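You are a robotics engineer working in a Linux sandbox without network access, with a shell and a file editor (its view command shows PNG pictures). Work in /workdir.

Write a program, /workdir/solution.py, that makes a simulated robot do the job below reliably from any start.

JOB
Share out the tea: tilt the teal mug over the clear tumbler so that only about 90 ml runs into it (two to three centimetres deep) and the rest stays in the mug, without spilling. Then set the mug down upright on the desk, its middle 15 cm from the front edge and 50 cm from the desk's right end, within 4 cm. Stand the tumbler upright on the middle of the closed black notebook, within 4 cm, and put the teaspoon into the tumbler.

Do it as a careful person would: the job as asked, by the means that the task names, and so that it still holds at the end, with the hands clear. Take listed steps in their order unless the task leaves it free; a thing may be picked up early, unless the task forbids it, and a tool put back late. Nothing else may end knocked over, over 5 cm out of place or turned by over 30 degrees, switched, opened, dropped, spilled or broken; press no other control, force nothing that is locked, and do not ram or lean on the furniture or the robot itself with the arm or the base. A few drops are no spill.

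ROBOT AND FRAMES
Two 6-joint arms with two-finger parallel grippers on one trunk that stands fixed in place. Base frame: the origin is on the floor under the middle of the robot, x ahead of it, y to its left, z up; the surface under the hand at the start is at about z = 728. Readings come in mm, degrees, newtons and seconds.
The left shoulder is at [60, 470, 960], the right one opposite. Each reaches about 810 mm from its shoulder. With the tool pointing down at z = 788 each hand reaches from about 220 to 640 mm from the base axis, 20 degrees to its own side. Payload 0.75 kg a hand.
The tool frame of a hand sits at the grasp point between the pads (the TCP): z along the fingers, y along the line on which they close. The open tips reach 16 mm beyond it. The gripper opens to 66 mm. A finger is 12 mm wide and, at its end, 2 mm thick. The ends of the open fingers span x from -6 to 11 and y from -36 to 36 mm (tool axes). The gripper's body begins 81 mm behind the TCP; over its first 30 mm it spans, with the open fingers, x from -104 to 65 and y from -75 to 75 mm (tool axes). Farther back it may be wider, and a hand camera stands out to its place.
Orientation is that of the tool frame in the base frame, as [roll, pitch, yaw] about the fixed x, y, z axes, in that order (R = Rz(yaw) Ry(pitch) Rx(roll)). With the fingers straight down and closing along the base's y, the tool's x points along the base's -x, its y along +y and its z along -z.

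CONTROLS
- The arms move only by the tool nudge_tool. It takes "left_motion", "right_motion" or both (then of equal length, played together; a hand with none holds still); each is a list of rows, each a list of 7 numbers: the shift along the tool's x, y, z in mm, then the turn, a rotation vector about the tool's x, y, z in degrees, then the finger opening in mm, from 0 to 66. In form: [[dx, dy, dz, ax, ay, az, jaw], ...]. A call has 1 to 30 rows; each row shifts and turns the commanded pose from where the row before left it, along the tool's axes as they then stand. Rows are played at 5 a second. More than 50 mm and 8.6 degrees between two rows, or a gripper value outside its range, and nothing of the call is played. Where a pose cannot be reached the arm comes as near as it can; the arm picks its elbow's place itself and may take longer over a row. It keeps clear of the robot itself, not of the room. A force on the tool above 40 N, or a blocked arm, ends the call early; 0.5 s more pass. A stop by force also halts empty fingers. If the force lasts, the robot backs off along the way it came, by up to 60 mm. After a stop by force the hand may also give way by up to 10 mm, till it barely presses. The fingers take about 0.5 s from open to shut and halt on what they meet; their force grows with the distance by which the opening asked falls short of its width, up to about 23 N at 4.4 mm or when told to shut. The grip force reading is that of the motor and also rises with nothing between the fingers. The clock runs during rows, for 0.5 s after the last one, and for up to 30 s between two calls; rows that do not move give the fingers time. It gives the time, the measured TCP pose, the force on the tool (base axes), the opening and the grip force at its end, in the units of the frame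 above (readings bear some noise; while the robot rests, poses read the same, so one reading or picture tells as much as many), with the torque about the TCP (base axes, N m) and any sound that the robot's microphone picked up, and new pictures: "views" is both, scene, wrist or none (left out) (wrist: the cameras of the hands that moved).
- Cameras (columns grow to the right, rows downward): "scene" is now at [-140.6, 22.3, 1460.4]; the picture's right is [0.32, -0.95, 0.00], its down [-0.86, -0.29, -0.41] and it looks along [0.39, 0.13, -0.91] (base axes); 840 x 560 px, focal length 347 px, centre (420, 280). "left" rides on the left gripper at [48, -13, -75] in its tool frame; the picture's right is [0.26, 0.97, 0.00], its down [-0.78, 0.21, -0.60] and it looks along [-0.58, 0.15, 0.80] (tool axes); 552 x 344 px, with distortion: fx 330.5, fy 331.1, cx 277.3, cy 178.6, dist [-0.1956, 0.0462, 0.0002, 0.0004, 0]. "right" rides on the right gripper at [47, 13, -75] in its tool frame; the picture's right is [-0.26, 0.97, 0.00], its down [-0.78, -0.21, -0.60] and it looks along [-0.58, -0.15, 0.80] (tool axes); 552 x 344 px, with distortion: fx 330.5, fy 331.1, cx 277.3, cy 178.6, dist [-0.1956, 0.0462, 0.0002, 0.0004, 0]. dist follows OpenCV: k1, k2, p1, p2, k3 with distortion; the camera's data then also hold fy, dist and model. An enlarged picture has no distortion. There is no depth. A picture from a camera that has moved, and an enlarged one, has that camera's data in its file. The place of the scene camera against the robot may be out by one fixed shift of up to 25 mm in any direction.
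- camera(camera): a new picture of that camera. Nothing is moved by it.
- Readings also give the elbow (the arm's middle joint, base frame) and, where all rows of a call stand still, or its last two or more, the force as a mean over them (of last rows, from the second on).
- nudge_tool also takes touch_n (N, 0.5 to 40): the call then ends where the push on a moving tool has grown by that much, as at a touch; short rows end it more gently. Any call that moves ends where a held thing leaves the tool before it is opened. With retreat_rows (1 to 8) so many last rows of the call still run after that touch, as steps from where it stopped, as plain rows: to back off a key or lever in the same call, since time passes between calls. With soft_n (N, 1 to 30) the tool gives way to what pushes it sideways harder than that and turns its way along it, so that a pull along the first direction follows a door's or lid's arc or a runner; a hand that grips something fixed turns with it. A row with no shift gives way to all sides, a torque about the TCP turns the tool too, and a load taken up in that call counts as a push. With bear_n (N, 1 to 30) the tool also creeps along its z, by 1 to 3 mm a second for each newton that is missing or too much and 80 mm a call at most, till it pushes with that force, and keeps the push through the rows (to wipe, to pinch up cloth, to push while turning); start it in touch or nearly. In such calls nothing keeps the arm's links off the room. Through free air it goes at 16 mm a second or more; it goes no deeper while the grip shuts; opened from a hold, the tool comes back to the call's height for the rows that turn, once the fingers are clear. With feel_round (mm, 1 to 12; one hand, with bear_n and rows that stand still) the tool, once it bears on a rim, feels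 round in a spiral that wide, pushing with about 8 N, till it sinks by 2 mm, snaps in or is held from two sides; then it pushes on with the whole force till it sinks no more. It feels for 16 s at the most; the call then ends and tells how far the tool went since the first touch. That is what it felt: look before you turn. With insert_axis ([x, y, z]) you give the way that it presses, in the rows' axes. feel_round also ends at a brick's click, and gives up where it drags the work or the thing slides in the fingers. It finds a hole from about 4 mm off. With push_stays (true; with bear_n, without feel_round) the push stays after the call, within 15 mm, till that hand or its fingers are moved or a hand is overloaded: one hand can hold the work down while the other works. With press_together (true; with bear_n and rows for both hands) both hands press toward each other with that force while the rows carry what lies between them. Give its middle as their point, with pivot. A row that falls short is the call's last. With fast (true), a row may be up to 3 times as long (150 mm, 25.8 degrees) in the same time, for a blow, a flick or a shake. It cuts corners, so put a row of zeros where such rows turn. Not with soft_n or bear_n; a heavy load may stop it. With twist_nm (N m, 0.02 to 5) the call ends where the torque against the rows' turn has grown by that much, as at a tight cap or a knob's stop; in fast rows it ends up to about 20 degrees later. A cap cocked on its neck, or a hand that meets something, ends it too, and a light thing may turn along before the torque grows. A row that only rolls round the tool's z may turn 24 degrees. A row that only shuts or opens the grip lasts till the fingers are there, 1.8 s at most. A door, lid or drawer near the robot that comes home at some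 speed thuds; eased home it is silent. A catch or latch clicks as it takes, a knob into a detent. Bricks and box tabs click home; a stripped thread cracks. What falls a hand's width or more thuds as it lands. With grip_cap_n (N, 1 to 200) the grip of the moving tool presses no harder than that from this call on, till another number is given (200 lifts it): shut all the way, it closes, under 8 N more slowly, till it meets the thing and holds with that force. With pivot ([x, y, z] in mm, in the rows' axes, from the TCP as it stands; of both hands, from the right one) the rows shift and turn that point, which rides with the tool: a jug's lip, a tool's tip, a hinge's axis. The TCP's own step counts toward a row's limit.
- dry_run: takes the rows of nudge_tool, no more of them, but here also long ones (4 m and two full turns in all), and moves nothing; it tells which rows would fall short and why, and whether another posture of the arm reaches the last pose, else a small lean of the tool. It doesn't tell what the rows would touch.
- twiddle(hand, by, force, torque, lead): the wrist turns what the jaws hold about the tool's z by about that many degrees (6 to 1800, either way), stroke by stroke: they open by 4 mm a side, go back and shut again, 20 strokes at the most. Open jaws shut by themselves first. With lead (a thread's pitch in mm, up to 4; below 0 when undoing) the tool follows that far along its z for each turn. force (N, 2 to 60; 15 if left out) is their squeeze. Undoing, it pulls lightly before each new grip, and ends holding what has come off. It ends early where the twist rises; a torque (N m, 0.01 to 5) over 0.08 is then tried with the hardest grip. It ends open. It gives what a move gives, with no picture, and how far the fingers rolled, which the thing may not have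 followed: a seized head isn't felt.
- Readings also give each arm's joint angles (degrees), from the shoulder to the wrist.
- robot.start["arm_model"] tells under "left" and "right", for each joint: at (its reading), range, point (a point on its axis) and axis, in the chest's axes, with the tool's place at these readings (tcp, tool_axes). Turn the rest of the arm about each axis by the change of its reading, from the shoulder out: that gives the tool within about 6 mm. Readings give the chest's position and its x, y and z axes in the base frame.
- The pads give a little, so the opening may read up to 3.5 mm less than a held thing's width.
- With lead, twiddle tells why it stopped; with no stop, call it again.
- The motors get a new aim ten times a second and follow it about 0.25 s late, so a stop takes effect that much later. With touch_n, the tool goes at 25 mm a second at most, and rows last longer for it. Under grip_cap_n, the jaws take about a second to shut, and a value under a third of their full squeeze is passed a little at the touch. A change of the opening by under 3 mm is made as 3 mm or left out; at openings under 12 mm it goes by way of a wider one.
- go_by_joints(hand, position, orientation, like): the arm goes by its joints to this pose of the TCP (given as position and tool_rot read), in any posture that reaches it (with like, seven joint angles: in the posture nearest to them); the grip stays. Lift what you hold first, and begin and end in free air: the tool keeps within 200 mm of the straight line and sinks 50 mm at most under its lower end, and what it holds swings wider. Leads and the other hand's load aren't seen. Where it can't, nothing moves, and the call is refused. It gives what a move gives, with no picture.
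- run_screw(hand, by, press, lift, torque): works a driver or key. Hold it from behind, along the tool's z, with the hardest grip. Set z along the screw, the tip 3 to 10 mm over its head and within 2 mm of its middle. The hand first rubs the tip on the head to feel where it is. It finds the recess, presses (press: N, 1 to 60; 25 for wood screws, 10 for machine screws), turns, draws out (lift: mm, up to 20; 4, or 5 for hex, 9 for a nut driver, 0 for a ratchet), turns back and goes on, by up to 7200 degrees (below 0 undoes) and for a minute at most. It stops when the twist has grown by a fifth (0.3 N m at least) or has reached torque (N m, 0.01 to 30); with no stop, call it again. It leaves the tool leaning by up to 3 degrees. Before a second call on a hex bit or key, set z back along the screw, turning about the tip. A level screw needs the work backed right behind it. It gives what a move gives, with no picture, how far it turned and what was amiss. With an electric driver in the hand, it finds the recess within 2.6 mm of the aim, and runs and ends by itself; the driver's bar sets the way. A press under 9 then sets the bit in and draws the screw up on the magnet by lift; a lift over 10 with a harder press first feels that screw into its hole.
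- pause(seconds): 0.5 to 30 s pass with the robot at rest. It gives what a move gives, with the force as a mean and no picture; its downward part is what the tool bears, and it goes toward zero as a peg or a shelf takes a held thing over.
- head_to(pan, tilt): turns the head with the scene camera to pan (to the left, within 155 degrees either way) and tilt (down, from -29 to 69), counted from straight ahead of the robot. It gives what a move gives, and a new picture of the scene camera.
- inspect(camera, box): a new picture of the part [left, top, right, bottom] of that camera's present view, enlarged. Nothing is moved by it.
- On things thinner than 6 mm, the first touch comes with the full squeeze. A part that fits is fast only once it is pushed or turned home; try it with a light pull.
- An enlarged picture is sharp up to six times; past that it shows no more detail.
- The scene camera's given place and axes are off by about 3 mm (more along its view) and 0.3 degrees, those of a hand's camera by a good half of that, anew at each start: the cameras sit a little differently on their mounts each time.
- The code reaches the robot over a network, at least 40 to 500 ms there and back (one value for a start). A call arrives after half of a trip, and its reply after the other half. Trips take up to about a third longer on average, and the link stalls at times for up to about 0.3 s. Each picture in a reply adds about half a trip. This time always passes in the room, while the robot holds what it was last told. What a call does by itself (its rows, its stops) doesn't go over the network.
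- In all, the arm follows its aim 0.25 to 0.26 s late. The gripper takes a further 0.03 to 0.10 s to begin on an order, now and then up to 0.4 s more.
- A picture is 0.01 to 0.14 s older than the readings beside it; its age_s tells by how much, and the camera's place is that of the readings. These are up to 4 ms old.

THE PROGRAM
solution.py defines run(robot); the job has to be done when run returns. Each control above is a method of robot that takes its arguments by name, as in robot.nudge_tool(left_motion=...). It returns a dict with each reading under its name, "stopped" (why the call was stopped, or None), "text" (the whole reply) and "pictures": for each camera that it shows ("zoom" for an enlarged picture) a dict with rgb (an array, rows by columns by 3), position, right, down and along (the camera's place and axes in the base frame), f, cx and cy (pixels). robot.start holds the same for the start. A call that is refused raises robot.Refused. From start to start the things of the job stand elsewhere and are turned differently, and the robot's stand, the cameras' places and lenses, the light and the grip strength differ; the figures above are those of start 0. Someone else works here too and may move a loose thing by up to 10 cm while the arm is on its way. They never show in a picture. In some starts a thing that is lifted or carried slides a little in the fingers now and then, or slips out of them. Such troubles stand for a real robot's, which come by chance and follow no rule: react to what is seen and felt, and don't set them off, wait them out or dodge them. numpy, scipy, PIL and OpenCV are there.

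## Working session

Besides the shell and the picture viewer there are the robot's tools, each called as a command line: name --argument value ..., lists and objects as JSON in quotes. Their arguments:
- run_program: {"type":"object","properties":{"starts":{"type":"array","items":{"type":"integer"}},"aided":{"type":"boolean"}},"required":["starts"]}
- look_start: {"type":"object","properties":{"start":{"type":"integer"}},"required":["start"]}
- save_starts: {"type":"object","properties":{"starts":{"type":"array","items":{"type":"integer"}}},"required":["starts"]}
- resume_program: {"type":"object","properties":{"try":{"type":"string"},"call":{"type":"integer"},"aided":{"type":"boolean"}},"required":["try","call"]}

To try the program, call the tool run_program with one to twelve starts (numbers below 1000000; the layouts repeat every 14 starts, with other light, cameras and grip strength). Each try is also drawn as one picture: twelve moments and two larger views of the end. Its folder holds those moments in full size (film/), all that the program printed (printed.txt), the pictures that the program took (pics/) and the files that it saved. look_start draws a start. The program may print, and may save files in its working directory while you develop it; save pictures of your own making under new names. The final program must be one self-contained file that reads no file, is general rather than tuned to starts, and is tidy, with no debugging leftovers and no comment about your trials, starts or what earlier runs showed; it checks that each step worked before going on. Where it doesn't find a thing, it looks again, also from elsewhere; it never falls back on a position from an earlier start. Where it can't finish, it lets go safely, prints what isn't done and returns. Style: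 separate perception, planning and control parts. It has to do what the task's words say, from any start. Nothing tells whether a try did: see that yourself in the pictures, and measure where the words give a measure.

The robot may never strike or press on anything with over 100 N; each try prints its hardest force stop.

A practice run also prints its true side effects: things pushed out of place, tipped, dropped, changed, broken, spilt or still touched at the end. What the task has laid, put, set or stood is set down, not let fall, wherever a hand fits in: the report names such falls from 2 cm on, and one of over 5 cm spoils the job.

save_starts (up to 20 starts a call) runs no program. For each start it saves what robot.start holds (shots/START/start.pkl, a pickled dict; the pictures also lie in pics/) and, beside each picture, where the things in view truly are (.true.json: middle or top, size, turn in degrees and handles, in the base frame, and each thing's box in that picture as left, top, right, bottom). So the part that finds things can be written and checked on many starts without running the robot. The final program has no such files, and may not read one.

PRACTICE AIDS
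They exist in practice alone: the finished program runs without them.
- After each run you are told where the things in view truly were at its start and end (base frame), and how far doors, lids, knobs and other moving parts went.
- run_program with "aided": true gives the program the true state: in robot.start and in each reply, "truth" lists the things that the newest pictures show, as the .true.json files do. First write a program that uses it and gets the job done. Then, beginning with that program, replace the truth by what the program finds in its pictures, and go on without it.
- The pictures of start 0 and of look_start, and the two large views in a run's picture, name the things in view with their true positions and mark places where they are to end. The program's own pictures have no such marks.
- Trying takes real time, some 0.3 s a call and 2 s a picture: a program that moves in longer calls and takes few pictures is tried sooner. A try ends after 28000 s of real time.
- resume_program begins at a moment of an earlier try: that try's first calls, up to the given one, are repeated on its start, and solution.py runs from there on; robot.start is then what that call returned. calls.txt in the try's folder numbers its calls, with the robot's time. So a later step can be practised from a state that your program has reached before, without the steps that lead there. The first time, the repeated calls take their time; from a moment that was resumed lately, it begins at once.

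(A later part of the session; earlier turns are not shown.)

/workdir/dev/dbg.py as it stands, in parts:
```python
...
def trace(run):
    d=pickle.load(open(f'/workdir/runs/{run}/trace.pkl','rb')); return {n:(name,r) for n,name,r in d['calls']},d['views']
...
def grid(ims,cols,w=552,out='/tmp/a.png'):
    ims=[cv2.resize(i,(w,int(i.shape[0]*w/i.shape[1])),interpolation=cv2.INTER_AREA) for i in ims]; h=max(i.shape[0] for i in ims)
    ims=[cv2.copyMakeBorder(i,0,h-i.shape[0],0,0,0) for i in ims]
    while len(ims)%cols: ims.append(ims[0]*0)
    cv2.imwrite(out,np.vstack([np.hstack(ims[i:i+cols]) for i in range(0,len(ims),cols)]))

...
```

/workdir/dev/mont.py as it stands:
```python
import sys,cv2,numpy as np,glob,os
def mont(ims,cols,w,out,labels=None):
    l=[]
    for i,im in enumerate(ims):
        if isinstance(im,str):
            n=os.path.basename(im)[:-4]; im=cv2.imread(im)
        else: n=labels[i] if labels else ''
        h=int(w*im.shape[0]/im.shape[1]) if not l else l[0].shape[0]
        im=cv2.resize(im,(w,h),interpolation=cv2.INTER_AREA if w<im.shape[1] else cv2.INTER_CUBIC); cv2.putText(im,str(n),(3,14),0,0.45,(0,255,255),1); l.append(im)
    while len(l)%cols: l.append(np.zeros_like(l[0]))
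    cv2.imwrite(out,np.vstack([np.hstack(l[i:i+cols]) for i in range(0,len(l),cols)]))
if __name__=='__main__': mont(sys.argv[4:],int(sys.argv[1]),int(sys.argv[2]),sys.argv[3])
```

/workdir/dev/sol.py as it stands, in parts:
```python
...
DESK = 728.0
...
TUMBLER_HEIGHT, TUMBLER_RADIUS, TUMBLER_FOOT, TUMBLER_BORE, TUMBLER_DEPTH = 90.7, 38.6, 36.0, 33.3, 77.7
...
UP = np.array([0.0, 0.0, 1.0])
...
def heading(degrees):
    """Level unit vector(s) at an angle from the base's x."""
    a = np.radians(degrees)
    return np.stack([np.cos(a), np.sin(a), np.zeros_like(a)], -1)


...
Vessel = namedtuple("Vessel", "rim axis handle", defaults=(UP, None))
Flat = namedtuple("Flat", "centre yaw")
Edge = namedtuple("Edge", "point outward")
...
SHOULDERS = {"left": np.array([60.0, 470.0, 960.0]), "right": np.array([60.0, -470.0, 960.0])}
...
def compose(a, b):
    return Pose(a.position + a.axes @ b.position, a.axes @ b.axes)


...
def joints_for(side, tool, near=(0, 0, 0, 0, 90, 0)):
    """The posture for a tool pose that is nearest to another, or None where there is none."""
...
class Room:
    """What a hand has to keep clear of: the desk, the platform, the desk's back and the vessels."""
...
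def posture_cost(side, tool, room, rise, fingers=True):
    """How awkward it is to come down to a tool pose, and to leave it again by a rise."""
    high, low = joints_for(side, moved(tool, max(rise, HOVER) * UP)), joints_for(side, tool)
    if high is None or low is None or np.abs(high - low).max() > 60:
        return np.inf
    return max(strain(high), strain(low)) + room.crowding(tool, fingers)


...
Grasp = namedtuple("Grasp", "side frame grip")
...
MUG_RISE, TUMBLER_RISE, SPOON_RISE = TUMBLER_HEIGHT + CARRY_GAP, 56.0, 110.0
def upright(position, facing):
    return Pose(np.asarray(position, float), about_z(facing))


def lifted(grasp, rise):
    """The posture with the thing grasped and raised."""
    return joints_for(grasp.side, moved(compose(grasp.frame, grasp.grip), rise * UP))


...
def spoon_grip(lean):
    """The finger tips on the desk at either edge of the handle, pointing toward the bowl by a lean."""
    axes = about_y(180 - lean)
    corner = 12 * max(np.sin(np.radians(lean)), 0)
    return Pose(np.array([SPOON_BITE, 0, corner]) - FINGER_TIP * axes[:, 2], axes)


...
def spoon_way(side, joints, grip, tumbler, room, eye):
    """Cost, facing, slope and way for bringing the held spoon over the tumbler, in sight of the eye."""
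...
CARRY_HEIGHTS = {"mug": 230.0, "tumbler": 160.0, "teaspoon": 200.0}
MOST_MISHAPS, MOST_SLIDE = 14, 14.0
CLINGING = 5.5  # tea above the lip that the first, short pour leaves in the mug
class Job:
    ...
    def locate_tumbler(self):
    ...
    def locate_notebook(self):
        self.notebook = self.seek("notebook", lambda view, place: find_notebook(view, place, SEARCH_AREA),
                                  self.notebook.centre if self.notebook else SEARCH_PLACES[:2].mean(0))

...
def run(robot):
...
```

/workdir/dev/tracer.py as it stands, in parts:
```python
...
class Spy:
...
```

View /tmp/a.png

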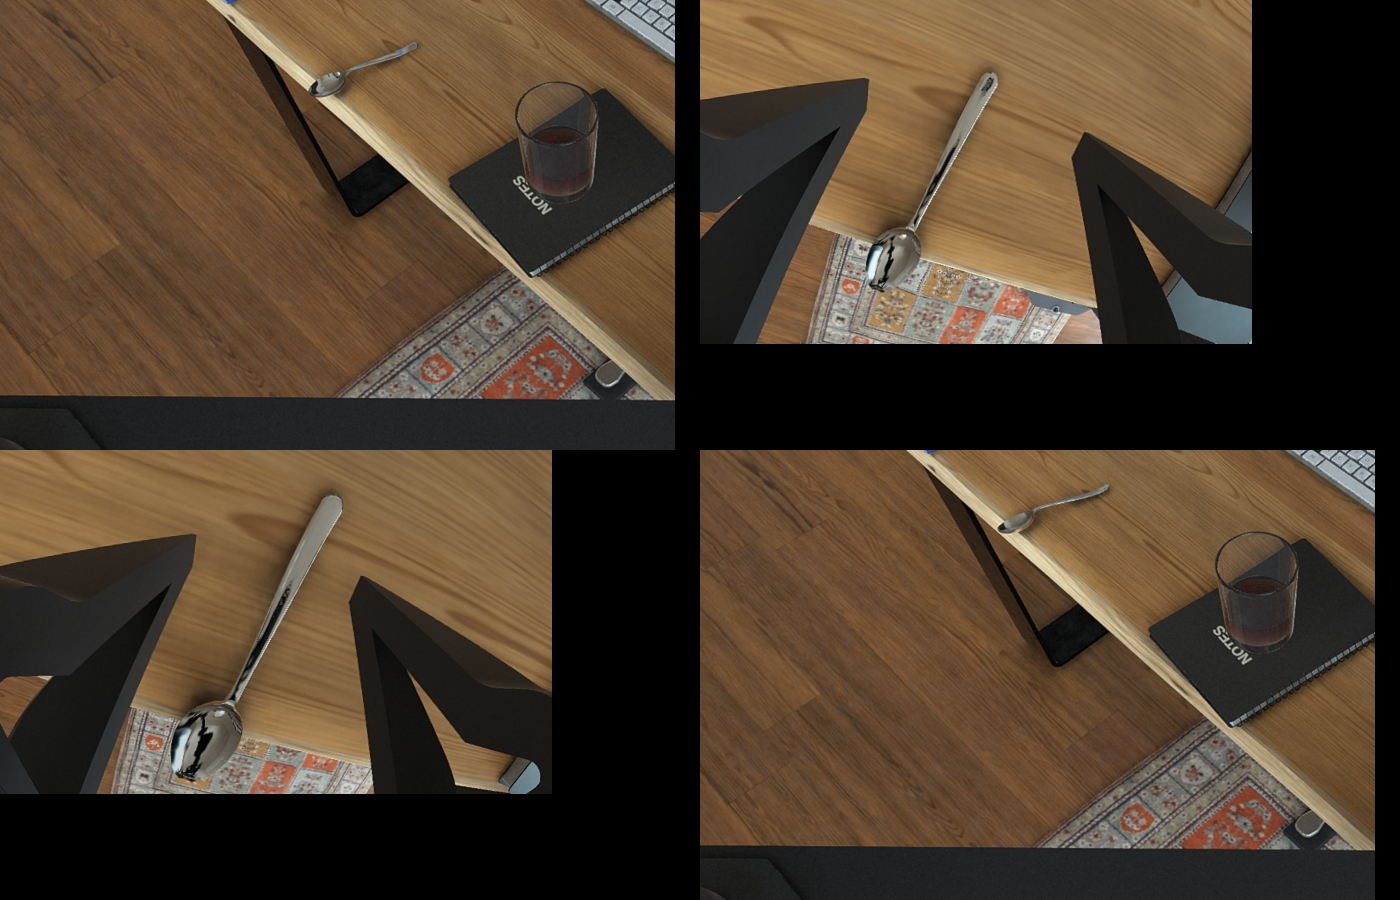

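```bash
cd /workdir/dev; cat stub.py tracer.py dbg.py; cat t6.py
```

```text
import sys
sys.path.insert(0,'/workdir/dev')
from tracer import run
"""dev wrapper: logs perception results and arm moves to log.txt"""
import sol,numpy as np,traceback,time,pickle,os
np.set_printoptions(precision=1,suppress=True,linewidth=220)
F=None; ST={'call':0,'truth':{},'depth':0}
def log(*a): print(*a,file=F,flush=True)
def fmt(x):
    if isinstance(x,tuple) and hasattr(x,'_fields'):
        if isinstance(x,sol.Vessel): return f"rim{x.rim} tilt {sol.tilt_of(x.axis):.1f}@{sol.bearing(x.axis):.0f} h{x.handle if x.handle is None else round(x.handle)}"
        if isinstance(x,sol.Flat): return f"{x.centre} yaw {x.yaw:.0f}"
        if isinstance(x,sol.Edge): return f"{x.point} out {x.outward:.1f}"
        if isinstance(x,sol.Grasp): return f"{x.side} face {sol.bearing(x.frame.axes[:,0]):.0f} lean {np.degrees(np.arcsin(sol.compose(x.frame,x.grip).axes[2,0])):.0f}"
    if isinstance(x,float): return f"{x:.1f}"
    return str(x)
Q=[];M=[]
def install():
    fo=sol.fit_outline; bm=sol.best_match
    def f1(*a,**k): r=fo(*a,**k); Q.append(r.quality); return r
    def f2(*a): r=bm(*a); M.append(r[0]); return r
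    sol.fit_outline=f1; sol.best_match=f2
    def wrapf(name):
        f=getattr(sol,name)
        def g(*a,**k):
            Q.clear(); M.clear(); r=f(*a,**k)
            log(f"  [{ST['call']}] {name}: {fmt(r)} q={max(Q) if Q else 0:.2f}"+(f" m={M[-1]:.2f}" if M else '')+(f" pic={getattr(a[0],'tag','')}" if isinstance(a[0],sol.View) else '')); return r
        setattr(sol,name,g)
    for n in 'camera_shift find_mug find_held_mug tea_in_mug tea_in_tumbler find_tumbler find_tumbler_on find_rim find_gripped_mug find_held_spoon spoon_shows_in find_notebook find_spoon find_edge'.split():
        if hasattr(sol,n): wrapf(n)
    ch=sol.Job.choose
    def choose(s,t,g):
        r=ch(s,t,g); log('  choose',t,len(g),fmt(r)); return r
    sol.Job.choose=choose
    vi=sol.View.__init__
    def vinit(s,p,*a): vi(s,p,*a); s.tag=ST['call']; ST['views'].append((ST['call'],s.position.copy()))
    sol.View.__init__=vinit
    fl=sol.Arm.follow
    def follow(s,P,*a,**k):
        try: fl(s,P,*a,**k)
        finally:
            w=sol.tool_pose(s.side,P[-1]); log(f"  [{ST['call']}] {s.side[0]} n={len(P)} at {s.tool.position} err {s.tool.position-w.position} w={s.width} t={ST['clock']:.0f}")
    sol.Arm.follow=follow
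    for n,f in list(vars(sol.Job).items()):
        if callable(f) and n in 'share_tea pour stand_mug move_mug move_tumbler put_spoon take_spoon take_vessel check_load stand put_back recover sight_mug locate_goal'.split():
            def mk(n,f):
                def g(s,*a,**k):
                    if n not in('check_load','sight_mug'): log(f"{n} [{ST['call']}]",TR())
                    try: r=f(s,*a,**k)
                    except sol.Mishap as e: log('MISHAP in',n,e); raise
                    if n=='check_load' and s.load: log('  grip',s.load.grip.position,s.load.grip.axes[:,2]*57.3,'drift',s.load.drift)
                    if n=='sight_mug': log('  sighted grip',s.load.grip.position,s.load.grip.axes[:,2]*57.3,'drift',s.load.drift)
                    if n=='locate_goal': log('  goal',s.goal)
                    return r
                return g
            setattr(sol.Job,n,mk(n,f))
def TR():
    return ' '.join(f"{k[:3]}{t['centre']}/{t.get('yaw')}/{t.get('tilt')}" for k,t in ST['truth'].items())
class Spy:
    def __init__(s,robot): s.r=robot; s.start=robot.start; s.Refused=robot.Refused
    def __getattr__(s,n):
        f=getattr(s.r,n)
        def g(**k):
            r=f(**k); ST['call']+=1; ST['clock']=r.get('clock',0)
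            for t in r.get('truth') or []:
                if t['name'] in('mug','tumbler','notebook','teaspoon'): ST['truth'][t['name']]=t
            ST['all'].append((ST['call'],n,{a:b for a,b in r.items()}))
            if r.get('stopped'): log('STOPPED',r['stopped'],'|',r['clock'])
            return r
        return g
def run(robot):
    global F
    F=open('log.txt','w'); ST['views']=[]; ST['all']=[]; ST['clock']=0; install()
    try: sol.run(Spy(robot))
    except Exception: log(traceback.format_exc()); print(traceback.format_exc()[-300:])
    finally: pickle.dump(dict(calls=ST['all'],views=dict(ST['views'])),open('trace.pkl','wb'))
import sol,numpy as np,cv2,json,glob,pickle,time
from sol import *
from mont import mont
np.set_printoptions(precision=1,suppress=True,linewidth=200)
FITS=[]; MATCH=[]
_fo=sol.fit_outline; _bm=sol.best_match
def fo(view,outline,*a,**k):
    f=_fo(view,outline,*a,**k); FITS.append((view,outline,f)); return f
def bm(*a):
    m=_bm(*a); MATCH.append(m); return m
sol.fit_outline=fo; sol.best_match=bm
def last():
    "best fit since last call"
    b=max(FITS,key=lambda e:e[2].quality); FITS.clear(); return b
def draw(e,crop=0,z=1):
    view,outline,f=e
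    im=cv2.resize(view.rgb[:,:,::-1].astype(np.uint8),None,fx=z,fy=z,interpolation=cv2.INTER_CUBIC)
    U=np.concatenate([contour_pixels(view,c)[0] for c in outline(f.params)])
    for u in U:
        if view.shows(u): cv2.circle(im,tuple(np.round(((u+.5)*z-.5)*16).astype(int)),14,(0,255,0),-1,cv2.LINE_AA,4)
    if crop:
        c=((U.min(0)+U.max(0))/2*z).astype(int); im=cv2.getRectSubPix(im,(crop,crop),(float(c[0]),float(c[1])))
    cv2.putText(im,'%.2f'%f.quality,(3,im.shape[0]-5),0,0.5,(0,255,255),1)
    return im
def pic(f):
    p=json.load(open(f[:-4]+'.json')); p['rgb']=cv2.imread(f)[:,:,::-1].copy(); return p
def trace(run):
    d=pickle.load(open(f'/workdir/runs/{run}/trace.pkl','rb')); return {n:(name,r) for n,name,r in d['calls']},d['views']
def reading(C,n,side):
    while side+'_position' not in C[n][1]: n-=1
    r=C[n][1]; return Pose(np.array(r[side+'_position'],float),Rotation.from_euler('xyz',r[side+'_tool_rot'],degrees=True).as_matrix()),r[side+'_width']
def truth(C,n,name):
    while n>0:
        for t in C[n][1].get('truth') or []:
            if t['name']==name: return t
        n-=1
def toolview(C,n,side):
    v=View(C[n][1]['pictures'][side]); t,w=reading(C,n,side)
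    v.position=t.axes.T@(v.position-t.position); v.axes=v.axes@t.axes; return v,w
def handview(C,n,side):
    v=View(C[n][1]['pictures'][side]); t,w=reading(C,n,side)
    for sign in (-1,1): v.blocked|=v.silhouette(t.position+((FINGER+[0,w/2,0])*[1,sign,1])@t.axes.T)
    return v,t,w
def drawm(e,**k):
    im=draw(e,**k); c,_=cv2.findContours(e[0].blocked,cv2.RETR_LIST,cv2.CHAIN_APPROX_SIMPLE); cv2.drawContours(im,c,-1,(0,0,255),1); return im
def grid(ims,cols,w=552,out='/tmp/a.png'):
    ims=[cv2.resize(i,(w,int(i.shape[0]*w/i.shape[1])),interpolation=cv2.INTER_AREA) for i in ims]; h=max(i.shape[0] for i in ims)
    ims=[cv2.copyMakeBorder(i,0,h-i.shape[0],0,0,0) for i in ims]
    while len(ims)%cols: ims.append(ims[0]*0)
    cv2.imwrite(out,np.vstack([np.hstack(ims[i:i+cols]) for i in range(0,len(ims),cols)]))

def headview(C,V,n):
    p=list(C[n][1]['pictures'].values())[0]; return View(p,V[n]-np.array(p['position']))
from dbg import *
import sys
from multiprocessing import Pool
L=pickle.load(open('layouts.pkl','rb')); eye=np.array([-130,0,1460.])
np.set_printoptions(precision=0)
def desc(g):
    t=compose(g.frame,g.grip); return f"{g.side[0]} f{bearing(g.frame.axes[:,0]):4.0f} l{np.degrees(np.arcsin(-t.axes[2,0])):3.0f} e{joints_for(g.side,t)[2]:3.0f}"
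def one(a):
    i,seed=a; T=L[i]; rng=np.random.default_rng(seed*100+i)
    def P(k):
        c=np.array(T[k]['centre'],float)
        return c+(rng.uniform(40,100)*heading(rng.uniform(0,360)) if seed and k==mv else 0)
    mv=rng.choice(['mug','tumbler','notebook','teaspoon'])
    t0=time.time(); m=T['mug']; mug=Vessel(at_height(P('mug')-19*heading(m['yaw']),824),UP,m['yaw']); tum=Vessel(at_height(P('tumbler'),818.7))
    G=T['desk front']['yaw']; d=np.array(T['desk front']['top']); front=Edge(d+130*heading(G-90),G-90); goal=d+20*heading(G+90)+170*heading(G)
    s=f"{i:2} {mv[:3] if seed else ''} d{gap(mug.rim,tum.rim):.0f}"
    if gap(mug.rim,tum.rim)<85 or Room(front).distance(np.array([mug.rim,tum.rim]))<70: return None
    room=Room(front,[tum]); g=(pour_grasps(mug,42,tum,goal,35,room,eye) or [None])[0]
    if g is None: return s+' MUG none'
    q=joints_for(g.side,moved(compose(g.frame,g.grip),120*UP)); c,f,way=pour_way(g.side,q,g.grip,tum,35,room,eye)
    pq=track(g.side,[compose(pour_frame(tum,f,t),g.grip) for t in np.linspace(43,85,8)],way[-1])
    ho=wrap(mug.handle-bearing(g.frame.axes[:,0])); r=set_down_way(g.side,way[-1],g.grip,mug_spots(goal,ho,room),room,120)
    if r is None: return s+' SET none'
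    c2,fr,w2=r
    s+=f" MUG {desc(g)} pour {c:.1f} f{f} e{way[:,2].min():.0f}/{pq[:,2].min():.0f} set {c2:.1f} {gap(fr.position,goal):.0f}"
    mug2=Vessel(fr.position,UP,bearing(fr.axes[:,0])+ho); room=Room(front,[mug2]); nb=at_height(P('notebook'),741+90.7)
    for leg in range(3):
        spots=tumbler_spots(tum,Flat(nb-90.7*UP,T['notebook']['yaw']+90),front); g=(transfer_grasps(tum,45,spots,room,56) or [None])[0]
        if not g: s+=' | TUM none'; break
        q=joints_for(g.side,moved(compose(g.frame,g.grip),66*UP)); r=set_down_way(g.side,q,g.grip,spots,room,56)
        if not r: s+=' | TUM noway'; break
        c,fr,w=r; s+=f" | TUM {desc(g)} {c:.1f} e{w[:,2].min():.0f} off{gap(fr.position,nb):.0f}{'' if fr.position[2]>825 else 'D'}"
        tum=Vessel(fr.position)
        if gap(fr.position,nb)<26: break
    tum2=Vessel(nb); room=Room(front,[mug2,tum2]); sp=Flat(at_height(P('teaspoon'),DESK),T['teaspoon']['yaw']); g=(spoon_grasps(sp,tum2,room,eye) or [None])[0]
    if g:
        q=joints_for(g.side,moved(compose(g.frame,g.grip),110*UP)); c,f,sl,w=spoon_way(g.side,q,g.grip,tum2,room,eye); t=compose(spoon_frame(tum2,f,sl),g.grip)
        s+=f" | SP {desc(g)} in {c:.1f} f{f} s{sl} e{w[:,2].min():.0f} clr{room.clearance(t,False):.0f}"
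    else: s+=' | SP none'
    return s+f' {time.time()-t0:.0f}s'
if __name__=='__main__':
    seeds=[int(a) for a in sys.argv[1:]] or [0]
    for s in Pool(2).imap(one,[(i,s) for s in seeds for i in L]):
        if s: print(s,flush=True)
```

```bash
cd /workdir/dev; cat > t30.py <<'E'
from sol import *
import time
front=Edge(np.array([378,-95,728.])+130*heading(135),135.)
tumbler=Vessel(np.array([481,46,DESK+13+TUMBLER_HEIGHT])); mug=Vessel(np.array([262,-235,DESK+96.]),UP,55.)
room=Room(front,[mug,tumbler]); eye=np.array([-140,22,1460.])
for c,yaw in (((639,270),128),((656,283),125)):
    spoon=Flat(np.array([*c,DESK]),yaw)
    print(c)
    grasps=[]
    for side, lean, askew in product(SHOULDERS, (20, 10, 0, -10, -20, -30,-40), (0, -7, 7, -14, 14)):
        grasp = Grasp(side, upright(spoon.centre, spoon.yaw + askew), spoon_grip(lean))
        cost = posture_cost(side, compose(grasp.frame, grasp.grip), room, SPOON_RISE)
        if np.isfinite(cost):
            way = spoon_way(grasp.side, lifted(grasp, SPOON_RISE), grasp.grip, tumbler, room, eye)
            print(side,lean,askew,round(cost,2),joints_for(side,compose(grasp.frame, grasp.grip)).round(),way and (round(way[0],2),way[1],way[2]))
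E
python t30.py
```

```text
(639, 270)
left -20 0 2.1 [ -17.   65.   44.  -14.   55. -138.] (np.float64(0.45), np.int64(90), 60)
left -20 -7 2.52 [ -17.   66.   42.  -16.   58. -131.] (np.float64(0.45), np.int64(90), 60)
left -20 7 1.79 [ -17.   64.   46.  -12.   52. -147.] (np.float64(0.45), np.int64(90), 60)
left -20 14 1.57 [ -18.   64.   47.   -9.   51. -155.] (np.float64(0.45), np.int64(90), 60)
left -30 0 0.5 [ -15.   60.   59.  -28.   40. -125.] None
left -30 -7 0.74 [ -14.   61.   56.  -30.   45. -117.] None
left -30 7 0.36 [ -16.   59.   61.  -25.   36. -134.] None
left -30 -14 1.14 [ -14.   63.   53.  -31.   50. -110.] None
left -30 14 0.3 [ -17.   58.   63.  -20.   33. -144.] None
(656, 283)
left -30 0 1.4 [ -13.   64.   51.  -28.   46. -122.] None
left -30 -7 2.03 [ -12.   65.   47.  -29.   51. -115.] None
left -30 7 0.99 [ -14.   62.   54.  -25.   41. -130.] None
left -30 14 0.74 [ -14.   61.   56.  -22.   37. -139.] None
```

```bash
cd /workdir/dev; python - <<'E'
s=open('tracer.py').read()
s=s.replace("""    try: sol.run(Spy(robot))""","""    if robot.start.get('clock',0)>100:
        sv=sol.Job.survey
        def survey(s):
            sv(s); s.in_tumbler=90.; s.in_mug=45.; s.locate_notebook(); s.locate_tumbler()
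        sol.Job.survey=survey
    try: sol.run(Spy(robot))""")
open('tracer.py','w').write(s)
E
cp stub.py ../solution.py; sed -i 's/MOST_MISHAPS, MOST_SLIDE = 14, 14.0/MOST_MISHAPS, MOST_SLIDE = 0, 14.0/' sol.py; grep -n "MOST_MISHAPS," sol.py
```

```text
1240:MOST_MISHAPS, MOST_SLIDE = 0, 14.0
```

resume_program --try "023_start107" --call 144 --aided true

```text
start 107: the program ran to its end; ended at 460 s after 88 calls; force stops 0; side effects: none; picture: runs/024_start107/film.png
truly, at the start (base frame, mm): mug middle [297.0, -211.0, 775.0], turned 41.0 degrees; tumbler middle [433.0, -158.0, 774.0], turned 177.0 degrees; desk front top [378.0, -95.0, 728.0], turned -135.0 degrees; notebook middle [483.0, 35.0, 734.0], turned 38.0 degrees; teaspoon middle [639.0, 270.0, 735.0], turned 128.0 degrees; monitor power button middle [535.0, -415.0, 868.0], slid to -0.0 (shut 0.0, open 2.0); memory card middle [444.0, -257.0, 729.0], turned -123.0 degrees
truly, at the end (base frame, mm): mug middle [356.0, -299.0, 777.0], turned 50.0 degrees; tumbler middle [481.0, 46.0, 787.0], turned -168.0 degrees; desk front top [378.0, -95.0, 728.0], turned -135.0 degrees; notebook middle [483.0, 35.0, 734.0], turned 38.0 degrees; teaspoon middle [653.0, 284.0, 735.0], turned 126.0 degrees; monitor mix knob middle [420.0, -550.0, 848.0], turned to 135.0 degrees (shut 0.0, open 270.0); input two gain knob middle [436.0, -539.0, 849.0], turned to 0.0 degrees (shut 0.0, open 270.0); main volume knob middle [362.0, -590.0, 842.0], turned to 45.0 degrees (shut 0.0, open 270.0); headphone volume knob middle [338.0, -607.0, 849.0], turned to 0.0 degrees (shut 0.0, open 270.0); input one gain knob middle [471.0, -514.0, 849.0], turned to 0.0 degrees (shut 0.0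, open 270.0); headphone plug middle [344.0, -615.0, 822.0], turned -145.0 degrees; monitor power button middle [535.0, -415.0, 868.0], slid to -0.0 (shut 0.0, open 2.0); right mouse button middle [396.0, -481.0, 762.0], slid to -0.0 (shut 0.0, open 1.0); studio speaker middle [498.0, -669.0, 1082.0], turned -145.0 degrees; scroll wheel middle [410.0, -473.0, 760.0], turned to 0.0 degrees (shut 0.0, open 360.0); left mouse button middle [423.0, -465.0, 762.0], slid to -0.0 (shut 0.0, open 1.0)
truly, parts that move: monitor power button slides from 0 (shut) to 2 (open) mm: -0 at the start, -0 to -0 on the way, -0 at the end; monitor mix knob turns from 0 (shut) to 270 (open) degrees: 135 at the start, 135 to 135 on the way, 135 at the end; input two gain knob turns from 0 (shut) to 270 (open) degrees: 0 at the start, 0 to 0 on the way, 0 at the end; main volume knob turns from 0 (shut) to 270 (open) degrees: 45 at the start, 45 to 45 on the way, 45 at the end; headphone volume knob turns from 0 (shut) to 270 (open) degrees: 0 at the start, 0 to 0 on the way, 0 at the end; right mouse button slides from 0 (shut) to 1 (open) mm: -0 at the start, -0 to -0 on the way, -0 at the end; left mouse button slides from 0 (shut) to 1 (open) mm: -0 at the start, -0 to -0 on the way, -0 at the end; enter key slides from 0 (shut) to 2 (open) mm: -0 at the start, -0 to -0 on the way, -0 at the end
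While putting the teaspoon into the tumbler: the fingers closed to 2 mm on the teaspoon.
While putting the teaspoon into the tumbler: no hand can move the teaspoon as it needs to.
While putting the teaspoon into the tumbler: no hand can move the teaspoon as it needs to.
Not done: putting the teaspoon into the tumbler
```

```bash
cd /workdir/runs/024_start107; cut -c1-190 log.txt | grep -v "n=2 at" | head -120; grep -n "take_spoon" -A24 log.txt | cut -c1-170 | head -40
```

```text
recover [0] 
  [1] camera_shift: [9.5 5.6 4.6] q=0.84 pic=1
  [1] camera_shift: [9.5 5.6 4.6] q=0.84 pic=1
locate_goal [1] mug[273.0, -219.0, 775.0]/55.0/0 tum[481.0, 46.0, 787.0]/-168.0/0 not[483.0, 35.0, 734.0]/38.0/0 tea[639.0, 270.0, 735.0]/128.0/0
  [3] find_mug: rim[ 262.7 -235.7  824. ] tilt 0.0@0 h54 q=0.90 pic=3
  [5] camera_shift: [7.9 4.9 4.6] q=0.84 pic=5
  [5] find_edge: [  37.1 -694.4  728. ] out -134.5 q=0.00 pic=5
  [6] camera_shift: [9.4 5.5 4.5] q=0.85 pic=6
  [7] r n=18 at [ 300.7 -340.8 1001.3] err [-1.  -2.  -2.4] w=39.4 t=288
  [8] r n=18 at [ 278.2 -250.1  952.8] err [-0.2  1.  -0.2] w=39.4 t=293
  [10] find_mug: rim[ 262.6 -235.8  824. ] tilt 0.0@0 h54 q=0.90 pic=10
  [10] find_rim: rim[ 258.9 -231.9  827.3] tilt 3.8@14 h54 q=1.00 pic=9
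  [10] find_edge: None q=0.00 pic=9
  [11] r n=4 at [ 255.5 -230.8  993.4] err [-1.5 -0.7  0.4] w=39.4 t=296
  [13] find_mug: rim[ 262.6 -235.7  824. ] tilt 0.0@0 h54 q=0.89 pic=13
  [13] find_rim: rim[ 254.9 -232.1  827. ] tilt 5.1@75 h54 q=1.00 pic=12
  [13] find_edge: [ 233.1 -232.9  728. ] out -230.5 q=0.00 pic=12
  goal [ 349.4 -310.1  728. ]
  [14] find_notebook: [480.1  29.8 741. ] yaw 127 q=0.85 m=0.73 pic=14
  [15] find_tumbler_on: rim[481.1  40.9 831.7] tilt 0.0@0 hNone q=0.79 pic=15
recover [15] mug[273.0, -219.0, 775.0]/55.0/0 tum[481.0, 46.0, 787.0]/-168.0/0 not[483.0, 35.0, 734.0]/38.0/0 tea[639.0, 270.0, 735.0]/128.0/0
  [16] r n=18 at [ 293.6 -326.6 1026.5] err [-1.1  0.4  3.2] w=39.4 t=305
  [17] r n=18 at [ 294.4 -421.4 1049.3] err [ 1.8 -0.8  0.2] w=39.4 t=310
  [19] find_mug: rim[ 262.6 -235.7  824. ] tilt 0.0@0 h54 q=0.89 pic=19
move_mug [19] mug[273.0, -219.0, 775.0]/55.0/0 tum[481.0, 46.0, 787.0]/-168.0/0 not[483.0, 35.0, 734.0]/38.0/0 tea[639.0, 270.0, 735.0]/128.0/0
  [20] find_tumbler_on: rim[481.1  40.9 831.7] tilt 0.0@0 hNone q=0.78 pic=20
take_vessel [20] mug[273.0, -219.0, 775.0]/55.0/0 tum[481.0, 46.0, 787.0]/-168.0/0 not[483.0, 35.0, 734.0]/38.0/0 tea[639.0, 270.0, 735.0]/128.0/0
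  choose mug 10 right face -16 lean -0
  [21] r n=18 at [ 320.1 -335.4  965.5] err [-1.6 -1.  -2.9] w=39.4 t=318
  [22] r n=18 at [ 298.1 -248.5  878.9] err [ 1.2 -0.3 -0.1] w=39.4 t=323
  [23] find_rim: rim[ 262.8 -230.6  826. ] tilt 5.4@-43 h54 q=0.98 pic=23
  [24] r n=6 at [ 296.7 -243.8  850. ] err [-0.4 -0.7  0. ] w=39.4 t=325
  [25] find_rim: rim[ 263.4 -231.5  826.4] tilt 4.2@-38 h54 q=1.00 pic=25
  [26] r n=6 at [ 297.9 -243.3  820.2] err [0.2 0.7 1.8] w=39.4 t=328
  [27] find_rim: rim[ 264.3 -232.6  826.7] tilt 3.3@-40 h54 q=0.98 pic=27
  [28] r n=5 at [ 298.9 -246.6  796.2] err [ 0.3 -1.5 -0.5] w=39.4 t=330
  [29] r n=3 at [ 299.2 -247.3  795.8] err [-0.  -1.4 -0.5] w=3.9 t=332
  [30] r n=22 at [ 297.1 -247.8  915. ] err [-2.1 -0.5 -1.5] w=3.9 t=337
  [31] find_gripped_mug: rim[ 265.7 -233.4  946.7] tilt 2.3@-58 hNone q=0.77 pic=31
  grip [ 35.1  -6.2 -30.5] [  1.5  -2.  -57.2] drift [1.7 3.1 2.7]
stand_mug [31] mug[275.0, -221.0, 895.0]/54.0/1 tum[481.0, 46.0, 787.0]/-168.0/0 not[483.0, 35.0, 734.0]/38.0/0 tea[639.0, 270.0, 735.0]/128.0/0
  [32] r n=10 at [ 373.7 -334.2  914.9] err [-0.4  1.1  0.7] w=3.9 t=342
  [33] find_gripped_mug: rim[ 342.9 -316.5  945.6] tilt 0.9@-134 hNone q=0.64 pic=33
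  grip [ 34.8  -6.8 -30.9] [  0.7  -2.8 -57.2] drift [1.7 3.1 2.7]
  [34] r n=9 at [ 376.1 -332.9  842.3] err [ 0.8 -0.2  1.5] w=3.9 t=346
  [35] find_gripped_mug: rim[ 345.5 -314.6  873.4] tilt 1.4@1 hNone q=0.67 pic=35
  grip [ 35.7  -6.3 -30.3] [  2.2  -2.2 -57.2] drift [1.7 3.1 2.7]
  [36] find_held_mug: rim[ 341.5 -319.4  868.7] tilt 2.6@100 hNone q=0.83 pic=36
  sighted grip [ 31.1  -3.3 -30.5] [ -0.4  -0.5 -57.3] drift [6.3 1.7 3.2]
stand [36] mug[355.0, -306.0, 821.0]/50.0/3 tum[481.0, 46.0, 787.0]/-168.0/0 not[483.0, 35.0, 734.0]/38.0/0 tea[639.0, 270.0, 735.0]/128.0/0
  [37] r n=6 at [ 378. -329.  812.] err [0.4 0.6 0.3] w=3.9 t=351
  [45] r n=3 at [ 378.6 -329.   798.6] err [0.4 0.1 1. ] w=39.8 t=361
  [46] r n=10 at [ 375.9 -330.   884.9] err [-2.7 -1.   1.3] w=39.8 t=364
recover [46] mug[356.0, -299.0, 777.0]/50.0/3 tum[481.0, 46.0, 787.0]/-168.0/0 not[483.0, 35.0, 734.0]/38.0/0 tea[639.0, 270.0, 735.0]/128.0/0
  [47] r n=5 at [ 376.  -330.2  917.2] err [ 0.1 -0.2 -0.8] w=39.8 t=366
  [48] r n=18 at [ 344.1 -377.4  992.8] err [-0.8  0.4  3.1] w=39.8 t=370
  [49] r n=18 at [ 291.6 -420.6 1049.4] err [-1.  -0.   0.3] w=39.8 t=375
  [51] find_mug: rim[ 344.9 -315.6  824. ] tilt 0.0@0 h51 q=0.63 pic=51
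  [52] find_notebook: [480.1  29.8 741. ] yaw 127 q=0.85 m=0.77 pic=52
  [53] find_tumbler_on: rim[481.1  40.9 831.7] tilt 0.0@0 hNone q=0.78 pic=53
put_spoon [53] mug[356.0, -299.0, 777.0]/50.0/3 tum[481.0, 46.0, 787.0]/-168.0/0 not[483.0, 35.0, 734.0]/38.0/0 tea[639.0, 270.0, 735.0]/128.0/0
  [54] find_spoon: [645.5 264.  728. ] yaw 126 q=0.96 m=0.59 pic=54
take_spoon [55] mug[356.0, -299.0, 777.0]/50.0/3 tum[481.0, 46.0, 787.0]/-168.0/0 not[483.0, 35.0, 734.0]/38.0/0 tea[639.0, 270.0, 735.0]/128.0/0
  choose teaspoon 1 left face 140 lean 20
  [56] l n=19 at [540.1 434.3 991.2] err [-1.7  4.2 -5. ] w=65.9 t=391
  [57] l n=19 at [669.1 246.7 815.1] err [ 1.3  1.4 -2.3] w=65.9 t=396
  [58] find_spoon: [641.2 275.  728. ] yaw 125 q=0.81 m=0.54 pic=58
  [59] l n=8 at [662.5 256.2 771.9] err [-1.   0.5 -1.1] w=49.9 t=399
  [60] find_spoon: [638.9 272.4 728. ] yaw 125 q=0.85 m=0.50 pic=60
  [61] l n=4 at [660.3 254.1 755.5] err [-0.9  1.   1.5] w=32.0 t=402
  [70] l n=3 at [663.1 253.  743.3] err [0.6 0.3 2.1] w=1.6 t=413
MISHAP in take_spoon the fingers closed to 2 mm on the teaspoon
MISHAP in put_spoon the fingers closed to 2 mm on the teaspoon
recover [70] mug[356.0, -299.0, 777.0]/50.0/3 tum[481.0, 46.0, 787.0]/-168.0/0 not[483.0, 35.0, 734.0]/38.0/0 tea[644.0, 275.0, 740.0]/133.0/84
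  [71] l n=3 at [663.1 253.4 743.2] err [0.6 0.7 2. ] w=32.4 t=415
  [72] l n=19 at [662.9 252.1 912.9] err [-0.2 -1.3 -5.1] w=32.4 t=420
  [73] l n=19 at [ 526.4  429.2 1040. ] err [-2.8 -3.5  4.7] w=32.4 t=424
  [74] l n=19 at [ 288.3  517.6 1053.8] err [-4.3 -1.8  4.7] w=32.4 t=429
  [76] find_mug: rim[ 344.9 -315.6  824. ] tilt 0.0@0 h51 q=0.63 pic=76
  [77] find_notebook: [480.1  29.8 741. ] yaw 127 q=0.85 m=0.77 pic=77
  [78] find_tumbler_on: rim[481.1  40.9 831.7] tilt 0.0@0 hNone q=0.77 pic=78
put_spoon [78] mug[356.0, -299.0, 777.0]/50.0/3 tum[481.0, 46.0, 787.0]/-168.0/0 not[483.0, 35.0, 734.0]/38.0/0 tea[653.0, 284.0, 735.0]/126.0/13
  [79] find_spoon: [655.7 274.9 728. ] yaw 125 q=0.84 m=0.58 pic=79
take_spoon [80] mug[356.0, -299.0, 777.0]/50.0/3 tum[481.0, 46.0, 787.0]/-168.0/0 not[483.0, 35.0, 734.0]/38.0/0 tea[653.0, 284.0, 735.0]/126.0/13
MISHAP in take_spoon no hand can move the teaspoon as it needs to
MISHAP in put_spoon no hand can move the teaspoon as it needs to
recover [80] mug[356.0, -299.0, 777.0]/50.0/3 tum[481.0, 46.0, 787.0]/-168.0/0 not[483.0, 35.0, 734.0]/38.0/0 tea[653.0, 284.0, 735.0]/126.0/13
  [82] find_mug: rim[ 345.  -315.6  824. ] tilt 0.0@0 h51 q=0.63 pic=82
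  [83] find_notebook: [480.1  29.8 741. ] yaw 127 q=0.86 m=0.77 pic=83
  [84] find_tumbler_on: rim[481.1  40.9 831.7] tilt 0.0@0 hNone q=0.79 pic=84
put_spoon [84] mug[356.0, -299.0, 777.0]/50.0/3 tum[481.0, 46.0, 787.0]/-168.0/0 not[483.0, 35.0, 734.0]/38.0/0 tea[653.0, 284.0, 735.0]/126.0/13
  [85] l n=12 at [ 325.3  328.  1007.2] err [ 2.6 -0.  -5.8] w=65.9 t=450
  [87] l n=13 at [ 289.8  517.8 1052.1] err [-2.8 -1.6  3. ] w=65.9 t=454
  [87] find_spoon: [662.  268.1 728. ] yaw 121 q=0.99 m=0.58 pic=86
take_spoon [88] mug[356.0, -299.0, 777.0]/50.0/3 tum[481.0, 46.0, 787.0]/-168.0/0 not[483.0, 35.0, 734.0]/38.0/0 tea[653.0, 284.0, 735.0]/126.0/13
MISHAP in take_spoon no hand can move the teaspoon as it needs to
MISHAP in put_spoon no hand can move the teaspoon as it needs to
recover [88] mug[356.0, -299.0, 777.0]/50.0/3 tum[481.0, 46.0, 787.0]/-168.0/0 not[483.0, 35.0, 734.0]/38.0/0 tea[653.0, 284.0, 735.0]/126.0/13
70:take_spoon [55] mug[356.0, -299.0, 777.0]/50.0/3 tum[481.0, 46.0, 787.0]/-168.0/0 not[483.0, 35.0, 734.0]/38.0/0 tea[639.0, 270.0, 735.0]/128.0/0
71-  choose teaspoon 1 left face 140 lean 20
72-  [56] l n=19 at [540.1 434.3 991.2] err [-1.7  4.2 -5. ] w=65.9 t=391
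73-  [57] l n=19 at [669.1 246.7 815.1] err [ 1.3  1.4 -2.3] w=65.9 t=396
74-  [58] find_spoon: [641.2 275.  728. ] yaw 125 q=0.81 m=0.54 pic=58
75-  [59] l n=8 at [662.5 256.2 771.9] err [-1.   0.5 -1.1] w=49.9 t=399
76-  [60] find_spoon: [638.9 272.4 728. ] yaw 125 q=0.85 m=0.50 pic=60
77-  [61] l n=4 at [660.3 254.1 755.5] err [-0.9  1.   1.5] w=32.0 t=402
78-  [62] l n=2 at [658.6 254.3 750.3] err [-2.3  0.6 -1.7] w=32.0 t=403
79-  [63] l n=2 at [658.9 254.2 747.9] err [-2.   0.5 -1.1] w=32.0 t=404
80-  [64] l n=2 at [661.  253.3 748.5] err [ 0.1 -0.4  2.5] w=32.0 t=405
81-  [65] l n=2 at [662.7 253.  745.5] err [ 1.8 -0.7  2.5] w=32.0 t=406
82-  [66] l n=2 at [662.5 253.1 743. ] err [ 1.6 -0.6  3. ] w=32.0 t=408
83-  [67] l n=2 at [662.5 253.  742.5] err [ 1.6 -0.7  5.5] w=32.0 t=409
84-  [68] l n=2 at [662.7 253.  742.4] err [ 1.8 -0.7  8.4] w=32.0 t=410
85-  [69] l n=2 at [662.8 252.9 742.5] err [0.3 0.2 1.3] w=32.0 t=412
86-  [70] l n=3 at [663.1 253.  743.3] err [0.6 0.3 2.1] w=1.6 t=413
87:MISHAP in take_spoon the fingers closed to 2 mm on the teaspoon
88-MISHAP in put_spoon the fingers closed to 2 mm on the teaspoon
89-recover [70] mug[356.0, -299.0, 777.0]/50.0/3 tum[481.0, 46.0, 787.0]/-168.0/0 not[483.0, 35.0, 734.0]/38.0/0 tea[644.0, 275.0, 740.0]/133.0/84
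90-  [71] l n=3 at [663.1 253.4 743.2] err [0.6 0.7 2. ] w=32.4 t=415
91-  [72] l n=19 at [662.9 252.1 912.9] err [-0.2 -1.3 -5.1] w=32.4 t=420
92-  [73] l n=19 at [ 526.4  429.2 1040. ] err [-2.8 -3.5  4.7] w=32.4 t=424
93-  [74] l n=19 at [ 288.3  517.6 1053.8] err [-4.3 -1.8  4.7] w=32.4 t=429
94-  [76] find_mug: rim[ 344.9 -315.6  824. ] tilt 0.0@0 h51 q=0.63 pic=76
95-  [77] find_notebook: [480.1  29.8 741. ] yaw 127 q=0.85 m=0.77 pic=77
96-  [78] find_tumbler_on: rim[481.1  40.9 831.7] tilt 0.0@0 hNone q=0.77 pic=78
97-put_spoon [78] mug[356.0, -299.0, 777.0]/50.0/3 tum[481.0, 46.0, 787.0]/-168.0/0 not[483.0, 35.0, 734.0]/38.0/0 tea[653.0, 284.0, 735.0]/126.0/13
98-  [79] find_spoon: [655.7 274.9 728. ] yaw 125 q=0.84 m=0.58 pic=79
99:take_spoon [80] mug[356.0, -299.0, 777.0]/50.0/3 tum[481.0, 46.0, 787.0]/-168.0/0 not[483.0, 35.0, 734.0]/38.0/0 tea[653.0, 284.0, 735.0]/126.0/13
100:MISHAP in take_spoon no hand can move the teaspoon as it needs to
101-MISHAP in put_spoon no hand can move the teaspoon as it needs to
102-recover [80] mug[356.0, -299.0, 777.0]/50.0/3 tum[481.0, 46.0, 787.0]/-168.0/0 not[483.0, 35.0, 734.0]/38.0/0 tea[653.0, 284.0, 735.0]/126.0/13
103-  [82] find_mug: rim[ 345.  -315.6  824. ] tilt 0.0@0 h51 q=0.63 pic=82
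104-  [83] find_notebook: [480.1  29.8 741. ] yaw 127 q=0.86 m=0.77 pic=83
105-  [84] find_tumbler_on: rim[481.1  40.9 831.7] tilt 0.0@0 hNone q=0.79 pic=84
106-put_spoon [84] mug[356.0, -299.0, 777.0]/50.0/3 tum[481.0, 46.0, 787.0]/-168.0/0 not[483.0, 35.0, 734.0]/38.0/0 tea[653.0, 284.0, 735.0]/126.0/13
107-  [85] l n=12 at [ 325.3  328.  1007.2] err [ 2.6 -0.  -5.8] w=65.9 t=450
108-  [87] l n=13 at [ 289.8  517.8 1052.1] err [-2.8 -1.6  3. ] w=65.9 t=454
109-  [87] find_spoon: [662.  268.1 728. ] yaw 121 q=0.99 m=0.58 pic=86
```

```bash
cd /workdir/dev; cat > t31.py <<'E'
from dbg import *
C,V=trace('024_start107')
ims=[C[n][1]['pictures']['right']['rgb'][:,:,::-1].copy() for n in (9,12)]
ims+=[C[6][1]['pictures']['scene']['rgb'][:,:,::-1].copy(),C[5][1]['pictures']['scene']['rgb'][:,:,::-1].copy()]
grid(ims,2,700)
E
python t31.py; cat src/b_view.py
```

```text
# ======================================================================================
# Perception: pictures and outline fitting
# ======================================================================================

class View:
    """One picture with the pose and lens of its camera."""

    def __init__(self, picture, shift=(0, 0, 0)):
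        self.rgb = picture["rgb"].astype(np.float32)
        self.height, self.width = self.rgb.shape[:2]
        self.position = np.asarray(picture["position"], float) + shift
        self.axes = np.array([picture["right"], picture["down"], picture["along"]], float)
        self.focal = np.array([picture["f"], picture.get("fy", picture["f"])])
        self.centre = np.array([picture["cx"], picture["cy"]]) - 0.5
        self.k1, self.k2 = picture["dist"][:2] if "dist" in picture else (0.0, 0.0)
        self.blocked = np.zeros((self.height, self.width), np.uint8)

    def project(self, points):
        local = (points - self.position) @ self.axes.T
        flat = local[..., :2] / np.maximum(local[..., 2:], 1e-3)
        r2 = np.minimum((flat ** 2).sum(-1, keepdims=True), 2.0)
        return flat * (1 + self.k1 * r2 + self.k2 * r2 ** 2) * self.focal + self.centre

    def on_plane(self, pixels, z):
        """Where the rays of these pixels meet the level plane at height z."""
        flat = bent = (np.asarray(pixels, float) - self.centre) / self.focal
        for _ in range(8):
            r2 = (flat ** 2).sum(-1, keepdims=True)
            flat = bent / (1 + self.k1 * r2 + self.k2 * r2 ** 2)
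        ray = flat @ self.axes[:2] + self.axes[2]
        return self.position + ray * (z - self.position[2]) / ray[..., 2:]

    def scale(self, points):
        """Pixels per millimetre at these points."""
        return self.focal[0] / ((points - self.position) @ self.axes[2])

    def silhouette(self, points):
        """The pixels covered by the convex body that these points span."""
        corners = np.clip(self.project(points), -1e4, 1e4).round().astype(np.int32)
        return cv2.fillConvexPoly(np.zeros_like(self.blocked), cv2.convexHull(corners), 1)

    def block_black(self):
        """Blocks out black patches, such as a hand, all but their borders."""
        black = (self.rgb.max(-1) < 90) & (np.ptp(self.rgb, axis=-1) < 25)
        self.blocked |= cv2.dilate(cv2.erode(black.astype(np.uint8), np.ones((13, 13))), np.ones((9, 9)))

    def shows(self, pixels, margin=1):
        inside = ((pixels >= margin) & (pixels <= [self.width - 1 - margin, self.height - 1 - margin])).all(-1)
        return inside & (sample(self.blocked, pixels) == 0)

    def behind_platform(self, points):
        """Which of these points the platform hides."""
        reach = (PLATFORM_TOP - self.position[2]) / np.minimum(points[..., 2:] - self.position[2], -1e-3)
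        crossing = self.position + reach * (points - self.position)
        covered = (crossing[..., 0] < PLATFORM_FRONT + 6) & (np.abs(crossing[..., 1]) < PLATFORM_SIDE + 6)
        return covered & (points[..., 2] < PLATFORM_TOP - 30)

    def top_view(self, image, centre, size, step, angle=0.0):
        """An image resampled on a level grid (rows along the angle): values, what is seen, points."""
        rows, columns = (np.arange(-half, half + 1) * step for half in (int(s / 2 / step) for s in size))
        points = centre + rows[:, None, None] * heading(angle) + columns[None, :, None] * heading(angle + 90)
        blur = 0.4 * step * abs(self.scale(centre))
        pixels = self.project(points)
        values = sample(cv2.GaussianBlur(image, (0, 0), min(blur, 4.0)) if blur > 0.5 else image, pixels)
        return values, self.shows(pixels) & ~self.behind_platform(points), points

    @cached_property
    def _smooth(self):
        return np.moveaxis(cv2.GaussianBlur(self.rgb, (0, 0), 0.7), -1, 0)

    @cached_property
    def red(self):
        return np.log(self._smooth[0] + 15)

    @cached_property
    def light(self):
        return np.log(self._smooth.sum(0) + 30)

    @cached_property
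    def teal(self):
        r, g, b = self._smooth
        return 3 * ((g + b) / 2 - r) / (r + g + b + 30)

    @cached_property
    def white(self):
        """Higher on the mug's rim than on its body, even where that glares."""
        return self.red - np.maximum(self.teal, 0)

    @cached_property
    def warmth(self):
        """High on wood, low on metal and on anything grey or black."""
        r, _, b = self._smooth
        return (r - b) / (r + b + 40)


def sample(image, pixels):
    pixels = np.clip(pixels, -1e4, 1e4).astype(np.float32)
    if pixels.ndim == 2:
        return sample(image, pixels[None])[0]
    return cv2.remap(image, pixels[..., 0], pixels[..., 1], cv2.INTER_LINEAR, borderMode=cv2.BORDER_REPLICATE)


def ramp(values, low, high):
    return np.clip((values - low) / (high - low), 0, 1)


def correlate(values, template):
    """The mean of the values under a template, at every place."""
    template = (template / template.sum()).astype(np.float32)
    return cv2.filter2D(values.astype(np.float32), -1, template, borderType=cv2.BORDER_CONSTANT)


# A stretch of a thing's outline. The image falls outward across it or, where ridge gives a
# half width, is darkest on it. It lies pad beyond the points, as the edge of a rounded body does.
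Contour = namedtuple("Contour", "points outward image ridge pad", defaults=(0.0, 0.0))
Fit = namedtuple("Fit", "params quality")


def contour_pixels(view, contour):
    """Pixels of a contour and its outward normals in the picture."""
    pixels = view.project(contour.points)
    along = unit(np.gradient(pixels, axis=0) + 1e-9)
    normals = np.stack([along[:, 1], -along[:, 0]], 1)
    away = view.project(contour.points + contour.outward) - pixels
    normals *= np.where((normals * away).sum(1, keepdims=True) < 0, -1, 1)
    return pixels + normals * contour.pad * view.scale(contour.points)[:, None], normals


def search_edges(view, contour, reach):
    """For each contour point, the best edge or ridge along its normal."""
    pixels, normals = contour_pixels(view, contour)
    scale = float(np.clip(np.median(view.scale(contour.points)), 0.1, 8))
    span = max(2, round(2 * contour.ridge * scale)) if contour.ridge else 3
    count = int(2 * max(reach * scale, 2.0)) + span
    offsets = np.arange(-count, count + 1) / 2
    places = pixels[:, None] + offsets[None, :, None] * normals[:, None]
    profile = cv2.GaussianBlur(sample(contour.image, places), (0, 0), 1.2, sigmaY=0.01)
    inner, middle, outer = profile[:, :-2 * span], profile[:, span:-span], profile[:, 2 * span:]
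    response = np.minimum(inner, outer) - middle if contour.ridge else inner - outer
    places, offsets = places[:, span:-span], offsets[span:-span]
    response = response * view.shows(places, 3)
    best = (response * (1 - 0.5 * (offsets / offsets[-1]) ** 2)).argmax(1)
    strength = response[np.arange(len(best)), best]
    near = np.abs(np.arange(len(offsets)) - best[:, None]) <= span
    weight = (np.maximum(response - 0.6 * strength[:, None], 0) + 1e-9) * near
    found = (weight * offsets).sum(1) / weight.sum(1)
    usable = view.shows(pixels, 3) & ~view.behind_platform(contour.points)
    return pixels + found[:, None] * normals, normals, strength, usable


def fit_outline(view, outline, start, spread, reaches, contrast=0.12, in_view=0.4):
    """Moves a model's outline onto the picture's edges, seeking as far as each reach in turn.

    outline(params) gives the contours, and spread how far each parameter may be from its start.
    The quality is the share of the outline in view that ends on an edge; at least in_view of it should be.
    """
    start, spread = np.asarray(start, float), np.asarray(spread, float)
    params = start.copy()
    for reach in reaches:
        contours = outline(params)
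        found, normals, strength, usable = map(np.concatenate, zip(*(search_edges(view, c, reach) for c in contours)))
        weight = ramp(strength, contrast, 2 * contrast) * usable
        scale = abs(float(np.median(view.scale(contours[0].points))))
        noise = max(0.5, 0.2 * reach * scale)

        def misses(p):
            return ((np.concatenate([contour_pixels(view, c)[0] for c in outline(p)]) - found) * normals).sum(1)

        miss, change = misses(params), np.zeros(len(params))
        slope = np.stack([(misses(params + nudge) - miss) / 0.01 for nudge in 0.01 * np.eye(len(params))], 1)
        for _ in range(10):
            trust = weight / (noise ** 2 + (miss + slope @ change) ** 2)
            change = -np.linalg.solve(slope.T @ (trust[:, None] * slope) + np.diag(spread ** -2.0),
                                      slope.T @ (trust * miss) + (params - start) / spread ** 2)
        params = params + change
    agree = (np.abs(misses(params)) < max(1.5, 0.8 * scale)) & (weight > 0.3)
    return Fit(params, agree.sum() / max(usable.sum(), in_view * len(usable)))


def best_fit(fits):
    return max(fits, key=lambda fit: fit.quality)
```

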